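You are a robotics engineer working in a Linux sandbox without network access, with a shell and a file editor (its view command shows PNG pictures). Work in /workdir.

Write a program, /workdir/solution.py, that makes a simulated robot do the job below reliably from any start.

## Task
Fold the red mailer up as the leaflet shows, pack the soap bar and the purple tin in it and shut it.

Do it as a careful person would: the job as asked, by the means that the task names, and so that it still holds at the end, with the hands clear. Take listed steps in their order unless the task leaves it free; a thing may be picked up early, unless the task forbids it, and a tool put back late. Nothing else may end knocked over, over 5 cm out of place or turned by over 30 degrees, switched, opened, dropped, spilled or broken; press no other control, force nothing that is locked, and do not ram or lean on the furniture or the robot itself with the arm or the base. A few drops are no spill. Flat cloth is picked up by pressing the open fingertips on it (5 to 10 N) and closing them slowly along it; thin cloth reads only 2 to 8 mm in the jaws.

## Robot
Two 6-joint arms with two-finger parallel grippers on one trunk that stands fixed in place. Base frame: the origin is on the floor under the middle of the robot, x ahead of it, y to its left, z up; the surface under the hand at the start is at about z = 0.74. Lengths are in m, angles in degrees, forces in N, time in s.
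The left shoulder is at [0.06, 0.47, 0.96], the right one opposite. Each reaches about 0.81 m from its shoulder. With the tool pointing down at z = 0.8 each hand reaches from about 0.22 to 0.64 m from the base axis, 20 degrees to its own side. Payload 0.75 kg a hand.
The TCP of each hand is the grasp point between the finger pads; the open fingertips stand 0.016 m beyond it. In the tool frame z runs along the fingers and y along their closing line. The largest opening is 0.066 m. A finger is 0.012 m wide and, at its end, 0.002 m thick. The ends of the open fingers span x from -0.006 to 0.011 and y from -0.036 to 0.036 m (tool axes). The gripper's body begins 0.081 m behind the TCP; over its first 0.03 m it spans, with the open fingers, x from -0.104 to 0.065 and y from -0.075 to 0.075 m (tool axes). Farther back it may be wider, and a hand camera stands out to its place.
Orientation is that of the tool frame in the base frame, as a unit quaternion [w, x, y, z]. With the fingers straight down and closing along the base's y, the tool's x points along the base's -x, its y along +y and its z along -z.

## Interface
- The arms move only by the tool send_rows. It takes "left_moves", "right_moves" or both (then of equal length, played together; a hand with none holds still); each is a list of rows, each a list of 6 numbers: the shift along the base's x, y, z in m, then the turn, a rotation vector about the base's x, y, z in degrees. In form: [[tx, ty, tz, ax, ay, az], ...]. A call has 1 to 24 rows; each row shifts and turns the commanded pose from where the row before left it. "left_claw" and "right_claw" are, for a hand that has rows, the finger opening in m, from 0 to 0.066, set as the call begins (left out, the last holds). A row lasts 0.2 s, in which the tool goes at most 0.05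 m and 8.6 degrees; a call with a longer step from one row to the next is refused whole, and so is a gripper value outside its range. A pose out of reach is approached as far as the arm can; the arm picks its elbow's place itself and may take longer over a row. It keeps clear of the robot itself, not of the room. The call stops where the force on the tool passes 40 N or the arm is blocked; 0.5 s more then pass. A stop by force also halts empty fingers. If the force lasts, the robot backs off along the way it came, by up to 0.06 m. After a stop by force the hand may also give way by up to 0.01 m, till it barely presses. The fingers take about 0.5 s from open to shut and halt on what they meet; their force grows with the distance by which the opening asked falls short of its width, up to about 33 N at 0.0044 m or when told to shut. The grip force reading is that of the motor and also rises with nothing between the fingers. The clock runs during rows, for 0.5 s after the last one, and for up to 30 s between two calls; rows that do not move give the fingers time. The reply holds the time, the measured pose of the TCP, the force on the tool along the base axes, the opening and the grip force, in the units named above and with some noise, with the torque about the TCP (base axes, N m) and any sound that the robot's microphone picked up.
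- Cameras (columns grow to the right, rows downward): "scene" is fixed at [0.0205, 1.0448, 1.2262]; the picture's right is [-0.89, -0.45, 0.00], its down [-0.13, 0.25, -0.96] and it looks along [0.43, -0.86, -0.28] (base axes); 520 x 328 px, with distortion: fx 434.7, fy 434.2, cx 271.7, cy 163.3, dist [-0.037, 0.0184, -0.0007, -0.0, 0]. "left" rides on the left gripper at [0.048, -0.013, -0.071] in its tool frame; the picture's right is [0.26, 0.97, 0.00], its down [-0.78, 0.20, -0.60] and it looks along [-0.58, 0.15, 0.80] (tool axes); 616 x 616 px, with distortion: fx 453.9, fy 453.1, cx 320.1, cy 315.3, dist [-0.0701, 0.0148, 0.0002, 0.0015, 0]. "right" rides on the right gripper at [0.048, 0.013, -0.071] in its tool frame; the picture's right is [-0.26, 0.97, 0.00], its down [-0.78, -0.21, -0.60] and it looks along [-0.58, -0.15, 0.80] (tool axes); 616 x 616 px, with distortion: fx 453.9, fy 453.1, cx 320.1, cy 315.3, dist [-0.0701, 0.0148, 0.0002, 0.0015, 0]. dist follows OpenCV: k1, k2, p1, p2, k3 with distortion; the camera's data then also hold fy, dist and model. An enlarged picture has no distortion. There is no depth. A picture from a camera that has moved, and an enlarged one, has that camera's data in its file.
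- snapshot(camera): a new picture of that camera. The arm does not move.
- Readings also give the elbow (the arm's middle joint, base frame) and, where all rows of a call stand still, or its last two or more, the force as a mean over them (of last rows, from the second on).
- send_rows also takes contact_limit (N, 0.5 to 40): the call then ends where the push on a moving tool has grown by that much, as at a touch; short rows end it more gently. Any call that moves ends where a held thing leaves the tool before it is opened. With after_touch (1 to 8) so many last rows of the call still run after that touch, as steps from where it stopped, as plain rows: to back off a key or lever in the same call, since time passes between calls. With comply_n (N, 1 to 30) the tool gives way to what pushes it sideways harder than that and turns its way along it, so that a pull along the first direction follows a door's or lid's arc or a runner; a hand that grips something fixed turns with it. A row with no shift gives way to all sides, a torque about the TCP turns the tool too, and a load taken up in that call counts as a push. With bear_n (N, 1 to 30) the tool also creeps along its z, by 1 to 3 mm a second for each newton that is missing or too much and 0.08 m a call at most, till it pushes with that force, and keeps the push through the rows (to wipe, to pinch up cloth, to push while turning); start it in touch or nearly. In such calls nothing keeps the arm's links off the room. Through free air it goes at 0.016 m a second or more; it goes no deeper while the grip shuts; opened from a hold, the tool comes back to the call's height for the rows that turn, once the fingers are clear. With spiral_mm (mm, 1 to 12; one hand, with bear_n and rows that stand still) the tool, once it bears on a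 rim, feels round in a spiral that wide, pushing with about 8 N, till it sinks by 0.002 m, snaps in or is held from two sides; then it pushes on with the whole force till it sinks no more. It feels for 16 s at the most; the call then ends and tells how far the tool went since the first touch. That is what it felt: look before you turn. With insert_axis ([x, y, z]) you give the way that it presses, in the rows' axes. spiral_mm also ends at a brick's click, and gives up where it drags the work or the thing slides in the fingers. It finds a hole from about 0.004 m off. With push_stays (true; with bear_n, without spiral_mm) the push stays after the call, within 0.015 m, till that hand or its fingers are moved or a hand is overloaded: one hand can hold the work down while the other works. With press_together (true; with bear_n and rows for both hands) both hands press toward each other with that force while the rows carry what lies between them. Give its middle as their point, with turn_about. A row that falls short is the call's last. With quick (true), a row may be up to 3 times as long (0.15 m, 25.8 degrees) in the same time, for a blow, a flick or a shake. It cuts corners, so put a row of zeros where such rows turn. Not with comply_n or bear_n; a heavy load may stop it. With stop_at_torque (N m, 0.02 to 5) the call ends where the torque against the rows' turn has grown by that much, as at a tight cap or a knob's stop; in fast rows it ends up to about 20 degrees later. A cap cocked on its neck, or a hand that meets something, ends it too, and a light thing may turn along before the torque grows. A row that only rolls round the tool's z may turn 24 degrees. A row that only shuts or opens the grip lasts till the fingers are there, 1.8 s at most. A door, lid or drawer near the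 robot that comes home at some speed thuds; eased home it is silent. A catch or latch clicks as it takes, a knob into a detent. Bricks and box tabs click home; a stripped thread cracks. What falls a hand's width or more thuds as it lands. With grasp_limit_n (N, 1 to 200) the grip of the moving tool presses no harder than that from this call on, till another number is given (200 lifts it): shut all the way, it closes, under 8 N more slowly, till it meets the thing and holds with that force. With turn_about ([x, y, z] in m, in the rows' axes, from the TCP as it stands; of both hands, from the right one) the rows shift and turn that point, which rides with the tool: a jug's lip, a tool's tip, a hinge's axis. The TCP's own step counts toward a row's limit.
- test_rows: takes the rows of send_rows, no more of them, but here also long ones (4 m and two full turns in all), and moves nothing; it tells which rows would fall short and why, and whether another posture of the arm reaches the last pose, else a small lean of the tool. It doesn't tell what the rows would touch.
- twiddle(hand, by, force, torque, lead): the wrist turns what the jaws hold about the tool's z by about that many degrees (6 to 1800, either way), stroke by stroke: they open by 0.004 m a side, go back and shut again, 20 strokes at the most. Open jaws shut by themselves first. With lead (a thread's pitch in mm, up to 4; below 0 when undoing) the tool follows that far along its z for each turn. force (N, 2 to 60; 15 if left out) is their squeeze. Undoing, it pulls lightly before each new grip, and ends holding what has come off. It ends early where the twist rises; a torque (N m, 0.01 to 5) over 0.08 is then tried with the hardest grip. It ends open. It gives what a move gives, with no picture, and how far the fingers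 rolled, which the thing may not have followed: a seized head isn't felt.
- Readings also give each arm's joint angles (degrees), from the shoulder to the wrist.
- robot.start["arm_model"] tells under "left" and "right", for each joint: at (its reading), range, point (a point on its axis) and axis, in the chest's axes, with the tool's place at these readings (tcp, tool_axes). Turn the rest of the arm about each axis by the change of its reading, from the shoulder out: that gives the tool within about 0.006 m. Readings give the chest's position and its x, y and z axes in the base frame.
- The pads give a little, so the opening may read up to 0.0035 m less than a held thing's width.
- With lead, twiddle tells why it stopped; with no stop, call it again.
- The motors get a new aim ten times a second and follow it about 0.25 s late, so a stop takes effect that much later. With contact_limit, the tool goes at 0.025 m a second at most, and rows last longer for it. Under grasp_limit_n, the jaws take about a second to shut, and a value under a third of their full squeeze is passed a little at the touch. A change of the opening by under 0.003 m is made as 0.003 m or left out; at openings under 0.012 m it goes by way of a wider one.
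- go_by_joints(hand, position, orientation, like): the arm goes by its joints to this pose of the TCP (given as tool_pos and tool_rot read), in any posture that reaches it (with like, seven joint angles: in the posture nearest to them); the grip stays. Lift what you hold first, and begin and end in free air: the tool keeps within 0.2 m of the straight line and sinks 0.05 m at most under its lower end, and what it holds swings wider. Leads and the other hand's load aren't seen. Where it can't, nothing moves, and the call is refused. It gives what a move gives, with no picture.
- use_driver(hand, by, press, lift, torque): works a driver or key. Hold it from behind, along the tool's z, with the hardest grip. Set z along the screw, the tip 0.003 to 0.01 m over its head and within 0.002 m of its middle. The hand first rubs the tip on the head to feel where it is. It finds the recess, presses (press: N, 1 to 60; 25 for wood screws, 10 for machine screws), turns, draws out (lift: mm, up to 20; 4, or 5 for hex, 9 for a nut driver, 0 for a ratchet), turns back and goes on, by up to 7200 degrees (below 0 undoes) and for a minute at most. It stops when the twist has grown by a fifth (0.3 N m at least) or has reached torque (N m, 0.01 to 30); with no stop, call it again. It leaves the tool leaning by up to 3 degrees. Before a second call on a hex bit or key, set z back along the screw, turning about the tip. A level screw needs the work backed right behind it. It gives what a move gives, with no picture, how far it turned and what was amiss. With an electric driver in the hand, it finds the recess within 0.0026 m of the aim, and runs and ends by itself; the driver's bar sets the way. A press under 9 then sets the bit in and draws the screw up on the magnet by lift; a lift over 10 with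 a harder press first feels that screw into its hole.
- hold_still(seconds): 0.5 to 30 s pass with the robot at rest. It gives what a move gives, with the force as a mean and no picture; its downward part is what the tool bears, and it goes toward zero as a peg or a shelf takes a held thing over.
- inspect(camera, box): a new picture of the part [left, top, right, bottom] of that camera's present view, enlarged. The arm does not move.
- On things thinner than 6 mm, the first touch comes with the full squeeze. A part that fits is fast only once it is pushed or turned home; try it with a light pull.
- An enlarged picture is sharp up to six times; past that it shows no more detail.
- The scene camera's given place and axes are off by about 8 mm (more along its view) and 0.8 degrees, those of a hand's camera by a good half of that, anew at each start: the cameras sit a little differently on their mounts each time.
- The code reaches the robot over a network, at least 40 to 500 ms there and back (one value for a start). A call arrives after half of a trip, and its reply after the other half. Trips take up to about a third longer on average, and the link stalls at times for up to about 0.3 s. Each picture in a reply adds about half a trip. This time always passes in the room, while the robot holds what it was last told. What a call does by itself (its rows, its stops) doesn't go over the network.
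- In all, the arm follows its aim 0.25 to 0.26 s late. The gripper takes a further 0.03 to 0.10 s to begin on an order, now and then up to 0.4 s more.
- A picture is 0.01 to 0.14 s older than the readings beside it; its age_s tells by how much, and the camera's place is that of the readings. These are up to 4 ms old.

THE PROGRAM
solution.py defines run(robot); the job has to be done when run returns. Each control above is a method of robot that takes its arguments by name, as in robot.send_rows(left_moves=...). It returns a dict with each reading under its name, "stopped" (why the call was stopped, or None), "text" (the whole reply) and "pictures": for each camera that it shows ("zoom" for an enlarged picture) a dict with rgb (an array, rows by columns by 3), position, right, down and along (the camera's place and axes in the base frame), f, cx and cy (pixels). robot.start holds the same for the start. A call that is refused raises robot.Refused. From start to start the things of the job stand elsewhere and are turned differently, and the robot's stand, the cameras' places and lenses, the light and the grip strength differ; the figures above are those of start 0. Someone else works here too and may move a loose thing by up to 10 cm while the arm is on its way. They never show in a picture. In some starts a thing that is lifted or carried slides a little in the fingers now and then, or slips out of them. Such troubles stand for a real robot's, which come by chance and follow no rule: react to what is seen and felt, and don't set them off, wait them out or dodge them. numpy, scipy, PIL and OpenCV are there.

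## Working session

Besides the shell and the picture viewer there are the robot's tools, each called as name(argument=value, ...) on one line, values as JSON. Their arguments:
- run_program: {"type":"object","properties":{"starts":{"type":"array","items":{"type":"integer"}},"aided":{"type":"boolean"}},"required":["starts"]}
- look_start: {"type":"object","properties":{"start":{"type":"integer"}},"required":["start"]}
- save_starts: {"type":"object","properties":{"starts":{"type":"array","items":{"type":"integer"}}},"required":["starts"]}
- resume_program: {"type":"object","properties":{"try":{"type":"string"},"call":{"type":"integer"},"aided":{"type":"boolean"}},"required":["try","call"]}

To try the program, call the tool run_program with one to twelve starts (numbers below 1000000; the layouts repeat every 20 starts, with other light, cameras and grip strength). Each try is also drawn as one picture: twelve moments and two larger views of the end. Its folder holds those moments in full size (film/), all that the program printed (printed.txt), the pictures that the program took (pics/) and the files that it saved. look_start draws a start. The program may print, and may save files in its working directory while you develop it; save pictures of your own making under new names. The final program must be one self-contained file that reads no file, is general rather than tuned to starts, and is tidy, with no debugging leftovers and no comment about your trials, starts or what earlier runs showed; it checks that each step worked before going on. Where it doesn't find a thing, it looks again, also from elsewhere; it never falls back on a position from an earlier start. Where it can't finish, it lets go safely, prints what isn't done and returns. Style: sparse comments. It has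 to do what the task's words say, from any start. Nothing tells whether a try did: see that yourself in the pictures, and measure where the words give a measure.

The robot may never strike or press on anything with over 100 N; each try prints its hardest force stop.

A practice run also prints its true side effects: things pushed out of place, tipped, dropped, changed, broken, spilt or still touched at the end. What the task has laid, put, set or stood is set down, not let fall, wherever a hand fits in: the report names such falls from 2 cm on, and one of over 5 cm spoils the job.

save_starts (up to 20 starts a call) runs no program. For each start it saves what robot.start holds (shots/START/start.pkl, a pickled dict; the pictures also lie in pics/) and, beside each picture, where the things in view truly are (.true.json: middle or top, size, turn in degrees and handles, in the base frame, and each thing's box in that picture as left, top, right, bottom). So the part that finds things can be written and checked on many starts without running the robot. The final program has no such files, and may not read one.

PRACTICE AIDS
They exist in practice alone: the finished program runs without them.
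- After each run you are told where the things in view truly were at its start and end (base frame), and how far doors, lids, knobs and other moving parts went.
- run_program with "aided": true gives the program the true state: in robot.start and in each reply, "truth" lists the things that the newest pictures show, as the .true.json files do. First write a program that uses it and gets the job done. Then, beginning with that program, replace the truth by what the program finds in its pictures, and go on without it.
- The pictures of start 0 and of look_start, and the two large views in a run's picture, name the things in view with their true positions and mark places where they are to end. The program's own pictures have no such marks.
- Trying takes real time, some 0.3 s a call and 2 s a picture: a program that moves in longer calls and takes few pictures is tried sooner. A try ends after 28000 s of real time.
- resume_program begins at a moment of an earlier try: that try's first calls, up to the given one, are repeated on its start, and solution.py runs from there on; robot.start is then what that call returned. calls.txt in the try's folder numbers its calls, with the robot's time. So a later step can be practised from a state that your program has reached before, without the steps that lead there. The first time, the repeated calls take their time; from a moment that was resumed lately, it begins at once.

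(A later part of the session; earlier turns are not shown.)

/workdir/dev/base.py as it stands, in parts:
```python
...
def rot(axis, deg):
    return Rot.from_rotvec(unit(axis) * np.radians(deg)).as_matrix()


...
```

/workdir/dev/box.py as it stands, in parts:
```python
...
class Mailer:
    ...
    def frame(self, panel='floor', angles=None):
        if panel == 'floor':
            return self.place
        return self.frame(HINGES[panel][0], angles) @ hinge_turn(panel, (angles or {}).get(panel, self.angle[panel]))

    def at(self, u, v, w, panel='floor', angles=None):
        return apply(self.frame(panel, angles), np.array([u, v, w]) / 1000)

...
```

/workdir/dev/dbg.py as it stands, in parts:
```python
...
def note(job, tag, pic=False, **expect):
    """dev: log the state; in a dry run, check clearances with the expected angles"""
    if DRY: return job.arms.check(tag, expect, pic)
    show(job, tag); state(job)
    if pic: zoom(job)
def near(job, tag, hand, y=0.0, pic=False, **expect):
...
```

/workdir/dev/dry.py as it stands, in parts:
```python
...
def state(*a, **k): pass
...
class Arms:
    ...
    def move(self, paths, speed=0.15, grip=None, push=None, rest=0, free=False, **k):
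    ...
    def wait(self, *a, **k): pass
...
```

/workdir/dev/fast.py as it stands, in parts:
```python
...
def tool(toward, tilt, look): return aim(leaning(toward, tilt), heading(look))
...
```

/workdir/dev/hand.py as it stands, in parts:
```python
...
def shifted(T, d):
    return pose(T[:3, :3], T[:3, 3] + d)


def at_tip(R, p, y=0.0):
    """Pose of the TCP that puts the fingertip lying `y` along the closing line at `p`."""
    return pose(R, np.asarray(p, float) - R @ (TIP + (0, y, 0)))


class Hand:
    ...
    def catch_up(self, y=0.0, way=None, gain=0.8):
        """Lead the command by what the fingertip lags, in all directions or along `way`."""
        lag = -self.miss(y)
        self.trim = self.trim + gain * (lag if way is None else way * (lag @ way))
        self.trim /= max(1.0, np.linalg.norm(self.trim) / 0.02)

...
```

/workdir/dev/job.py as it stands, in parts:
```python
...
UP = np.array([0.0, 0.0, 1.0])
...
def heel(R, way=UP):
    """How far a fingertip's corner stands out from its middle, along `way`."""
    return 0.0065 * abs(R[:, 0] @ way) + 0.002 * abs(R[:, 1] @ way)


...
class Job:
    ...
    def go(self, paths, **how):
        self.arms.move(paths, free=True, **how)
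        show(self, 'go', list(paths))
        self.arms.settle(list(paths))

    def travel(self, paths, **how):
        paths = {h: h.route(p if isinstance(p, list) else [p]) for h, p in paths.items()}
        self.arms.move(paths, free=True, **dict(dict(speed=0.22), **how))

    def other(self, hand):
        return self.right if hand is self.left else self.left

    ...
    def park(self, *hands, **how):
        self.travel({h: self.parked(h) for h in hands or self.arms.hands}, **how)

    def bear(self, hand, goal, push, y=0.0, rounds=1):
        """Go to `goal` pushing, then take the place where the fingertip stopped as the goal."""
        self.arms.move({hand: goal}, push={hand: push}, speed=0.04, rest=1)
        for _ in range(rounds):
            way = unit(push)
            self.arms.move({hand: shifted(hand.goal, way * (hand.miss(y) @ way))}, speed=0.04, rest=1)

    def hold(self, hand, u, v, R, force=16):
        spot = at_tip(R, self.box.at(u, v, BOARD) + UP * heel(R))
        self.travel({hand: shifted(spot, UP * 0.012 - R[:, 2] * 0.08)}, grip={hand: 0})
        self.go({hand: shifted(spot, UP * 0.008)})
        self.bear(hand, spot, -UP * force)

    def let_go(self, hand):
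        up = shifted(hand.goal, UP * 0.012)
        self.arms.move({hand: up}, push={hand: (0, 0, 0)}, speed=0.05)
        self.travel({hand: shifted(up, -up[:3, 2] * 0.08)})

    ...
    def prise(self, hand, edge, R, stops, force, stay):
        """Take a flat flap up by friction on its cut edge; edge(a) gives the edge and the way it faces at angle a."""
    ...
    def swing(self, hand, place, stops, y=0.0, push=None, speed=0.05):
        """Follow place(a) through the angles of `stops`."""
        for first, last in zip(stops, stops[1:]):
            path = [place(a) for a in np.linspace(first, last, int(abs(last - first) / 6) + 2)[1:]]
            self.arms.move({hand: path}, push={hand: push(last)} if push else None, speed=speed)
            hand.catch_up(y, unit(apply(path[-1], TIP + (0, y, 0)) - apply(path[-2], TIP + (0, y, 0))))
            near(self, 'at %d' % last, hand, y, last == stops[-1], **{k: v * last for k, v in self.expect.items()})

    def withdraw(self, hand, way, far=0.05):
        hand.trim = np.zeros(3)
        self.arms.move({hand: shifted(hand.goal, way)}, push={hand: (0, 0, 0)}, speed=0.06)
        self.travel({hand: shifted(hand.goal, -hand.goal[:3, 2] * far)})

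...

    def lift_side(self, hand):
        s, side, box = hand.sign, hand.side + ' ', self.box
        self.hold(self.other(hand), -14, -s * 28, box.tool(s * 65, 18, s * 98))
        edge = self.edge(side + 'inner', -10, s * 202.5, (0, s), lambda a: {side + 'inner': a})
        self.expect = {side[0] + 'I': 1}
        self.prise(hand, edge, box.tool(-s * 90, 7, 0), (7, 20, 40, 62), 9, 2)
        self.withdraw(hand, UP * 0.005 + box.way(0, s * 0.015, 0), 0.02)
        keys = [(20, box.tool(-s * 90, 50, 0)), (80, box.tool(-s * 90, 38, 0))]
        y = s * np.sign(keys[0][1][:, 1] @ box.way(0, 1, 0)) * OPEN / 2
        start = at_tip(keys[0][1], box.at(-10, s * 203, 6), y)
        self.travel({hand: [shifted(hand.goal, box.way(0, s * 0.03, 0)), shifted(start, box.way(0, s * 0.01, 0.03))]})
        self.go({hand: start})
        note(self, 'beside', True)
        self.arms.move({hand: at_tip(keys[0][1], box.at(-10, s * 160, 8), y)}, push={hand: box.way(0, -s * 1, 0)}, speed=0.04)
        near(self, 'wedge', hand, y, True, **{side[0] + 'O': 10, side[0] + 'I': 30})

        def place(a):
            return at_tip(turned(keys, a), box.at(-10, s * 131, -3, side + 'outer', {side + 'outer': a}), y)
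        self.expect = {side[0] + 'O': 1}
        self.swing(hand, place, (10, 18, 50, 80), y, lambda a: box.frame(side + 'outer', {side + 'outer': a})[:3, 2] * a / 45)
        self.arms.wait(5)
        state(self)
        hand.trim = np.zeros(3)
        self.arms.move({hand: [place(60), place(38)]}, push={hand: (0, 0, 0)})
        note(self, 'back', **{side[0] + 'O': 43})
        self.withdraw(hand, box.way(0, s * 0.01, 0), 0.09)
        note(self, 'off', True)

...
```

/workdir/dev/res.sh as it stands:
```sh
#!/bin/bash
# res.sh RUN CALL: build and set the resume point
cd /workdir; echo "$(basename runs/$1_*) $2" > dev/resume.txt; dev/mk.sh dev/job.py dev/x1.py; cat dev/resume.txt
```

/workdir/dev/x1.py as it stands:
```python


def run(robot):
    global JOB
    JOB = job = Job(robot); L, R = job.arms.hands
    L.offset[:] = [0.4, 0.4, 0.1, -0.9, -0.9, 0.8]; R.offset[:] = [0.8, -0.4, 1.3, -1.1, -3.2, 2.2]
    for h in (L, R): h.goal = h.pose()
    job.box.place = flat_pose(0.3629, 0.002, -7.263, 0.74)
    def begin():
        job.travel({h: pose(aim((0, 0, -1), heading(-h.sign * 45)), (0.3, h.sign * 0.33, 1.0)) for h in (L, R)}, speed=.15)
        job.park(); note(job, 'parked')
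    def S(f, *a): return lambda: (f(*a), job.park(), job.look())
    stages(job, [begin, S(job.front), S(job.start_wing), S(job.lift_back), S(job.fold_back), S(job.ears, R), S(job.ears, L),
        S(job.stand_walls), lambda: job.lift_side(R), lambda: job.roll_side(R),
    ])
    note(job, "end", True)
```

```bash
cd /workdir; python3 - <<'E'
s=open('dev/job.py').read()
a=s.index("    def lift_side(")
s=s[:a]+'''    def on_inner(self, hand, creases, u, far, R):
        """Pose with the shut fingers' tip on the inner wall, `far` from its crease, and the way to push there."""
        side = hand.side + ' '
        angles = dict(zip((side + 'outer', side + 'top', side + 'inner'), creases))
        way = self.box.frame(side + 'inner', angles)[:3, 2]
        return at_tip(R, self.box.at(u, hand.sign * (150 + far), 0, side + 'inner', angles) - way * heel(R, way)), way

    def crease(self, hand, u, R, steps):
        for k, (top, inner, far, force) in enumerate(steps):
            goal, way = self.on_inner(hand, (0, top, inner), u, far, R)
            self.arms.move({hand: goal}, push={hand: way * force}, speed=0.04)
            hand.catch_up(0, gain=0.7)
            near(self, 'crease %d' % top, hand, 0, k == len(steps) - 1, **{hand.side[0] + 'T': top, hand.side[0] + 'I': inner})

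    def start_side(self, hand):
        s, side, box, holder = hand.sign, hand.side + ' ', self.box, self.other(hand)
        self.hold(holder, -8, -s * 24, box.tool(s * 55, 14, -s * 89))
        edge = self.edge(side + 'inner', -10, s * 202.5, (0, s), lambda a: {side + 'inner': a})
        self.expect = {side[0] + 'I': 1}
        self.prise(hand, edge, box.tool(-s * 90, 7, 0), (7, 20, 40, 62), 9, 2)
        self.withdraw(hand, UP * 0.02 + box.way(0, s * 0.015, 0), 0.03)
        self.park(hand)
        self.let_go(holder)

    def break_top(self, hand):
        s, side, box, holder = hand.sign, hand.side + ' ', self.box, self.other(hand)
        self.hold(holder, -38, s * 124, box.tool(s * 24, 31, -s * 78), 14)
        R = box.tool(-s * 90, 47, 0)

        def place(a):
            return at_tip(R, box.at(-36, s * 202.5, 0, side + 'inner', {side + 'inner': a}) + R[:, 2] * np.interp(a, (15, 30), (0.01, 0.02)) + box.way(0, s * 0.006, -0.004))
        start = shifted(place(15), box.way(0, s * 0.008, 0))
        self.travel({hand: shifted(start, box.way(0, s * 0.02, 0.05))}, grip={hand: 0})
        self.go({hand: start})
        note(self, 'beside', True, **{side[0] + 'I': 22})
        self.expect = {side[0] + 'I': 1}
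        self.swing(hand, place, (15, 30, 55), 0, lambda a: box.way(0, -s * 3, 1))
        hand.trim = np.zeros(3)
        self.crease(hand, -36, R, ((10, 55, 8, 2), (16, 50, 8, 8), (35, 45, 8, 10), (60, 38, 8, 10), (60, 38, 8, 10)))
        self.arms.wait(4)
        state(self)
        self.withdraw(hand, box.way(0, s * 0.03, 0.005), 0.02)
        note(self, 'off', True, **{side[0] + 'T': 35, side[0] + 'I': 30})
        self.let_go(holder)

    def lift_side(self, hand):
        s, side, box, holder = hand.sign, hand.side + ' ', self.box, self.other(hand)
        self.hold(holder, -8, -s * 24, box.tool(s * 55, 14, -s * 89))
        R = box.tool(-s * 90, 45, 0)
        self.go({hand: shifted(self.on_inner(hand, (0, 35, 30), -10, 9, R)[0], box.way(0, s * 0.012, 0))})
        note(self, 'beside')
        self.crease(hand, -10, R, ((40, 32, 9, 3), (58, 40, 9, 8), (85, 40, 9, 9), (110, 40, 9, 9), (110, 40, 9, 9)))
        self.arms.wait(6)
        state(self)
        hand.trim = np.zeros(3)
        self.arms.move({hand: shifted(hand.goal, box.way(0, s * 0.025, 0.005))}, push={hand: (0, 0, 0)}, speed=0.05)
        note(self, 'off', True, **{side[0] + 'T': 65, side[0] + 'I': 32})

        def place(a):
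            v, w = (np.interp(a, (0, 15, 50), x) for x in ((146, 146, 137), (2, 0, -3)))
            return at_tip(R, box.at(-10, s * v, w, side + 'outer', {side + 'outer': a}))

        def push(a):
            return box.frame(side + 'outer', {side + 'outer': a})[:3, :3] @ (0, -s * np.interp(a, (15, 40), (8, 0)), 2.5)
        self.go({hand: shifted(place(0), box.way(0, s * 0.008, 0.003))})
        self.bear(hand, shifted(place(0), box.way(0, s * 0.008, 0)), -UP * 5)
        self.arms.move({hand: place(0)}, push={hand: box.way(0, -s * 10, -4)}, speed=0.02, rest=1)
        near(self, 'in', hand, 0, True)
        self.expect = {side[0] + 'O': 1}
        self.swing(hand, place, (0, 7, 18, 35, 60, 84), 0, push, 0.04)
        self.arms.wait(5)
        state(self)
        hand.trim = np.zeros(3)
        self.arms.move({hand: [place(60), place(40)]}, push={hand: (0, 0, 0)})
        note(self, 'back', True, **{side[0] + 'O': 47})
        self.withdraw(hand, box.way(0, s * 0.02, 0), 0.03)

    def jaws(self, s, lower, upper, u=-10):
        """Pose and opening that put the two fingertips at these (v, w) beside the side wall `s`."""
        box = self.box
        a, b = box.at(u, s * lower[0], lower[1]), box.at(u, s * upper[0], upper[1])
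        tilt = np.degrees(np.arctan2(upper[1] - lower[1], lower[0] - upper[0]))
        R = box.tool(-s * 90, tilt, 0)
        pitch = np.interp(tilt, (0, 30), (18, 0)) * np.sign(np.cross(R[:, 1], R[:, 2]) @ box.way(1, 0, 0))
        return at_tip(rot(R[:, 1], pitch) @ R, (a + b) / 2), np.linalg.norm(a - b)

    def roll_side(self, hand):
        s, side, box, arms = hand.sign, hand.side + ' ', self.box, self.arms
        keys = np.array([(136, 33, 100, 78), (110, 42, 75, 78), (93, 42, 58, 68), (92, 38, 56, 48), (91, 30, 60, 35), (91, 24, 70, 25)], float)
        start, opening = self.jaws(s, keys[0, :2], keys[0, 2:])
        self.travel({hand: shifted(start, box.way(0, s * 0.03, 0.03))}, grip={hand: opening})
        self.go({hand: start})
        note(self, 'open', True)
        for t in (1, 2, 2.5, 3, 3.5, 4, 4.5, 5):
            k = [np.interp(t, range(len(keys)), column) for column in keys.T]
            goal, opening = self.jaws(s, k[:2], k[2:])
            arms.move({hand: goal}, grip={hand: opening}, push={hand: box.way(0, -s * np.interp(t, (2, 3.5), (2, 0)), -np.interp(t, (2, 3), (0, 3)))}, speed=0.05)
            hand.catch_up(0, gain=0.5)
            near(self, 'roll %.1f' % t, hand, 0, t in (2, 3, 5), **{side[0] + n: np.interp(t, range(6), a) for n, a in (('O', (47, 70, 88, 90, 90, 90)), ('T', (65, 65, 65, 80, 88, 90)), ('I', (32, 32, 32, 40, 55, 75)))})
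            if t == 2.5:
                self.let_go(self.other(hand))
                self.park(self.other(hand))
                near(self, 'alone', hand)
        for opening in (0.014, 0.009, 0):
            arms.move({}, grip={hand: opening}, rest=4)
            near(self, 'pinch', hand, 0, opening == 0, **{side[0] + 'T': 90, side[0] + 'I': 90})
        hand.trim = np.zeros(3)
        arms.move({}, grip={hand: 0.03}, push={hand: (0, 0, 0)}, rest=3)
        near(self, 'open', hand, 0, True)
        if arms.clicks:
            self.travel({hand: shifted(hand.goal, -hand.goal[:3, 2] * 0.07)})
        note(self, 'off', True)
'''
open('dev/job.py','w').write(s)
s=open('dev/x1.py').read()
s=s.replace("lambda: job.lift_side(R),","lambda: job.start_side(R), lambda: job.break_top(R), lambda: job.lift_side(R),")
open('dev/x1.py','w').write(s)
E
python3 dev/dry.py dev/job.py dev/x1.py 9 | cut -c1-200; dev/res.sh 032 319
```

```text
beside           l box 1 f+1-F@0.7; l plat 4 rail-p@0.6; r box 10 f+1-rt2@1.0; r table 8 rail-@1.0 | q [27, 31, 140, 117, 43, -79]
at 30            l box 1 f+1-F@0.5; l plat 21 rail-p@0.5; r box -5 f+1-rt2@1.0; r table 10 rail-@0.5 | q [31, 30, 138, 118, 41, -76]
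at 55            l box 1 f+1-F@0.5; l plat 21 rail-p@0.5; r box -5 f+1-rt2@0.5; r table 23 rail-@0.5 | q [33, 27, 137, 115, 38, -70]
crease 10        l box 1 f+1-F@0.5; l plat 21 rail-p@0.5; r box -3 f+1-rt2@0.5; r table 14 rail-@1.0; hands 15 cam-rail@1.0 | q [36, 31, 134, 120, 38, -72]
crease 16        l box 1 f+1-F@1.0; l plat 21 rail-p@1.0; r box -1 f+1-rt2@1.0; r table 14 rail-@1.0; hands 15 cam-rail@1.0 | q [36, 31, 134, 120, 38, -72]
crease 35        l box 1 f+1-F@1.0; l plat 21 rail-p@1.0; r box -1 f+1-rI@1.0; r table 18 rail-@1.0; hands 15 cam-rail@1.0 | q [36, 30, 134, 119, 38, -71]
crease 60        l box -0 f-1-rI@1.0; l plat 21 rail-p@1.0; r box -1 f+1-rI@1.0; r table 21 rail-@1.0; hands 14 f-1-f+1@1.0 | q [37, 30, 133, 119, 37, -70]
crease 60        l box -0 f-1-rI@1.0; l plat 21 rail-p@1.0; r box -1 f+1-rI@1.0; r table 21 rail-@1.0; hands 14 f-1-f+1@1.0 | q [37, 30, 133, 119, 37, -70]
off              l box 1 f+1-F@0.2; l plat 21 rail-p@0.2; r box 8 f+1-rI@0.2; r table 22 rail-@0.2; hands 20 cam-rail@0.2 | q [30, 24, 140, 112, 39, -70]
beside           l box 3 f+1-rFe@0.0; l plat 5 rail-p@0.1; r box 7 f+1-rt2@1.0; r table 21 rail-@1.0 | q [31, 30, 131, 109, 36, -65]
crease 40        l box 13 rail-lW@1.0; r box -1 f+1-rI@1.0; r table 22 rail-@1.0 | q [33, 31, 129, 109, 35, -63]
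crease 58        l box 13 rail-lW@1.0; r box -1 f+1-rI@1.0; r table 26 rail-@1.0 | q [34, 30, 129, 109, 34, -61]
crease 85        l box 13 rail-lW@1.0; r box -1 f+1-rI@1.0; r table 26 rail-@1.0 | q [35, 31, 127, 109, 33, -60]
crease 110       l box 13 rail-lW@1.0; r box -1 f-1-rI@1.0; r table 23 rail-@1.0 | q [36, 32, 126, 110, 33, -60]
crease 110       l box 13 rail-lW@1.0; r box -1 f-1-rI@1.0; r table 23 rail-@1.0 | q [36, 32, 126, 110, 33, -60]
off              l box 13 rail-lW@0.5; r box 5 f+1-rI@0.5; r table 26 rail-@0.5 | q [33, 29, 130, 108, 35, -62]
in               l box 13 rail-lW@0.2; r box -2 f+1-rT@1.0; r table 11 rail-@0.8 | q [34, 33, 128, 112, 35, -65]
at 7             l box 13 rail-lW@1.0; r box -1 f+1-rT@1.0; r table 17 rail-@1.0 | q [35, 32, 128, 111, 34, -63]
at 18            l box 13 rail-lW@1.0; r box -1 f+1-rT@1.0; r table 27 rail-@1.0 | q [35, 30, 128, 109, 34, -60]
at 35            l box 13 rail-lW@0.5; r box -3 f+1-rT@1.0 | q [36, 29, 127, 106, 32, -56]
at 60            l box 13 rail-lW@0.5; r box -2 f+1-rO@0.5 | q [38, 28, 124, 103, 31, -49]
at 84            l box 13 rail-lW@0.5; r box 1 f+1-rO@0.5 | q [40, 28, 121, 100, 29, -44]
back             l box 13 rail-lW@0.3; r box 2 f+1-rO@0.3 | q [37, 28, 126, 105, 32, -54]
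open             l box 13 rail-lW@0.1; r box 9 f+1-rI@1.0 | q [36, 27, 127, 110, 37, -58]
roll 1.0         l box 13 rail-lW@0.5; r box 5 f-1-rO@1.0 | q [41, 26, 121, 98, 29, -42]
roll 2.0         l box 13 rail-lW@0.5; r box 1 f-1-rO@1.0; r dq -19 -@1.0 | q [45, 27, 113, 68, 23, -8]
roll 2.5         l box 13 rail-lW@0.5; r box 1 f-1-rO@0.5; r dq -18 -@0.5 | q [49, 28, 108, 34, 24, 28]
alone            l box 15 rail-lW@0.0; r box 2 f-1-rO@0.0; r dq -17 -@0.0 | q [32, 0, 116, 10, 59, -63]
roll 3.0         r box 1 f-1-rO@0.3 | q [55, 30, 102, -1, 30, 64]
roll 3.5         r box 1 f-1-rO@1.0 | q [56, 32, 100, -7, 33, 70]
roll 4.0         r box 1 f-1-rO@1.0 | q [58, 33, 98, -13, 36, 75]
roll 4.5         r box 1 f-1-rO@1.0 | q [59, 34, 97, -17, 38, 79]
roll 5.0         r box 1 f-1-rO@1.0 | q [60, 36, 95, -21, 42, 83]
pinch            r box -2 f-1-rO@1.0 | q
pinch            r box -5 f-1-rO@1.0 | q
pinch            r box -9 f-1-rO@1.0 | q
open             r box 6 f-1-rO@1.0 | q
off              r box 6 f-1-rO@0.2 | q [62, 27, 96, -19, 50, 81]
032_start1 319
```

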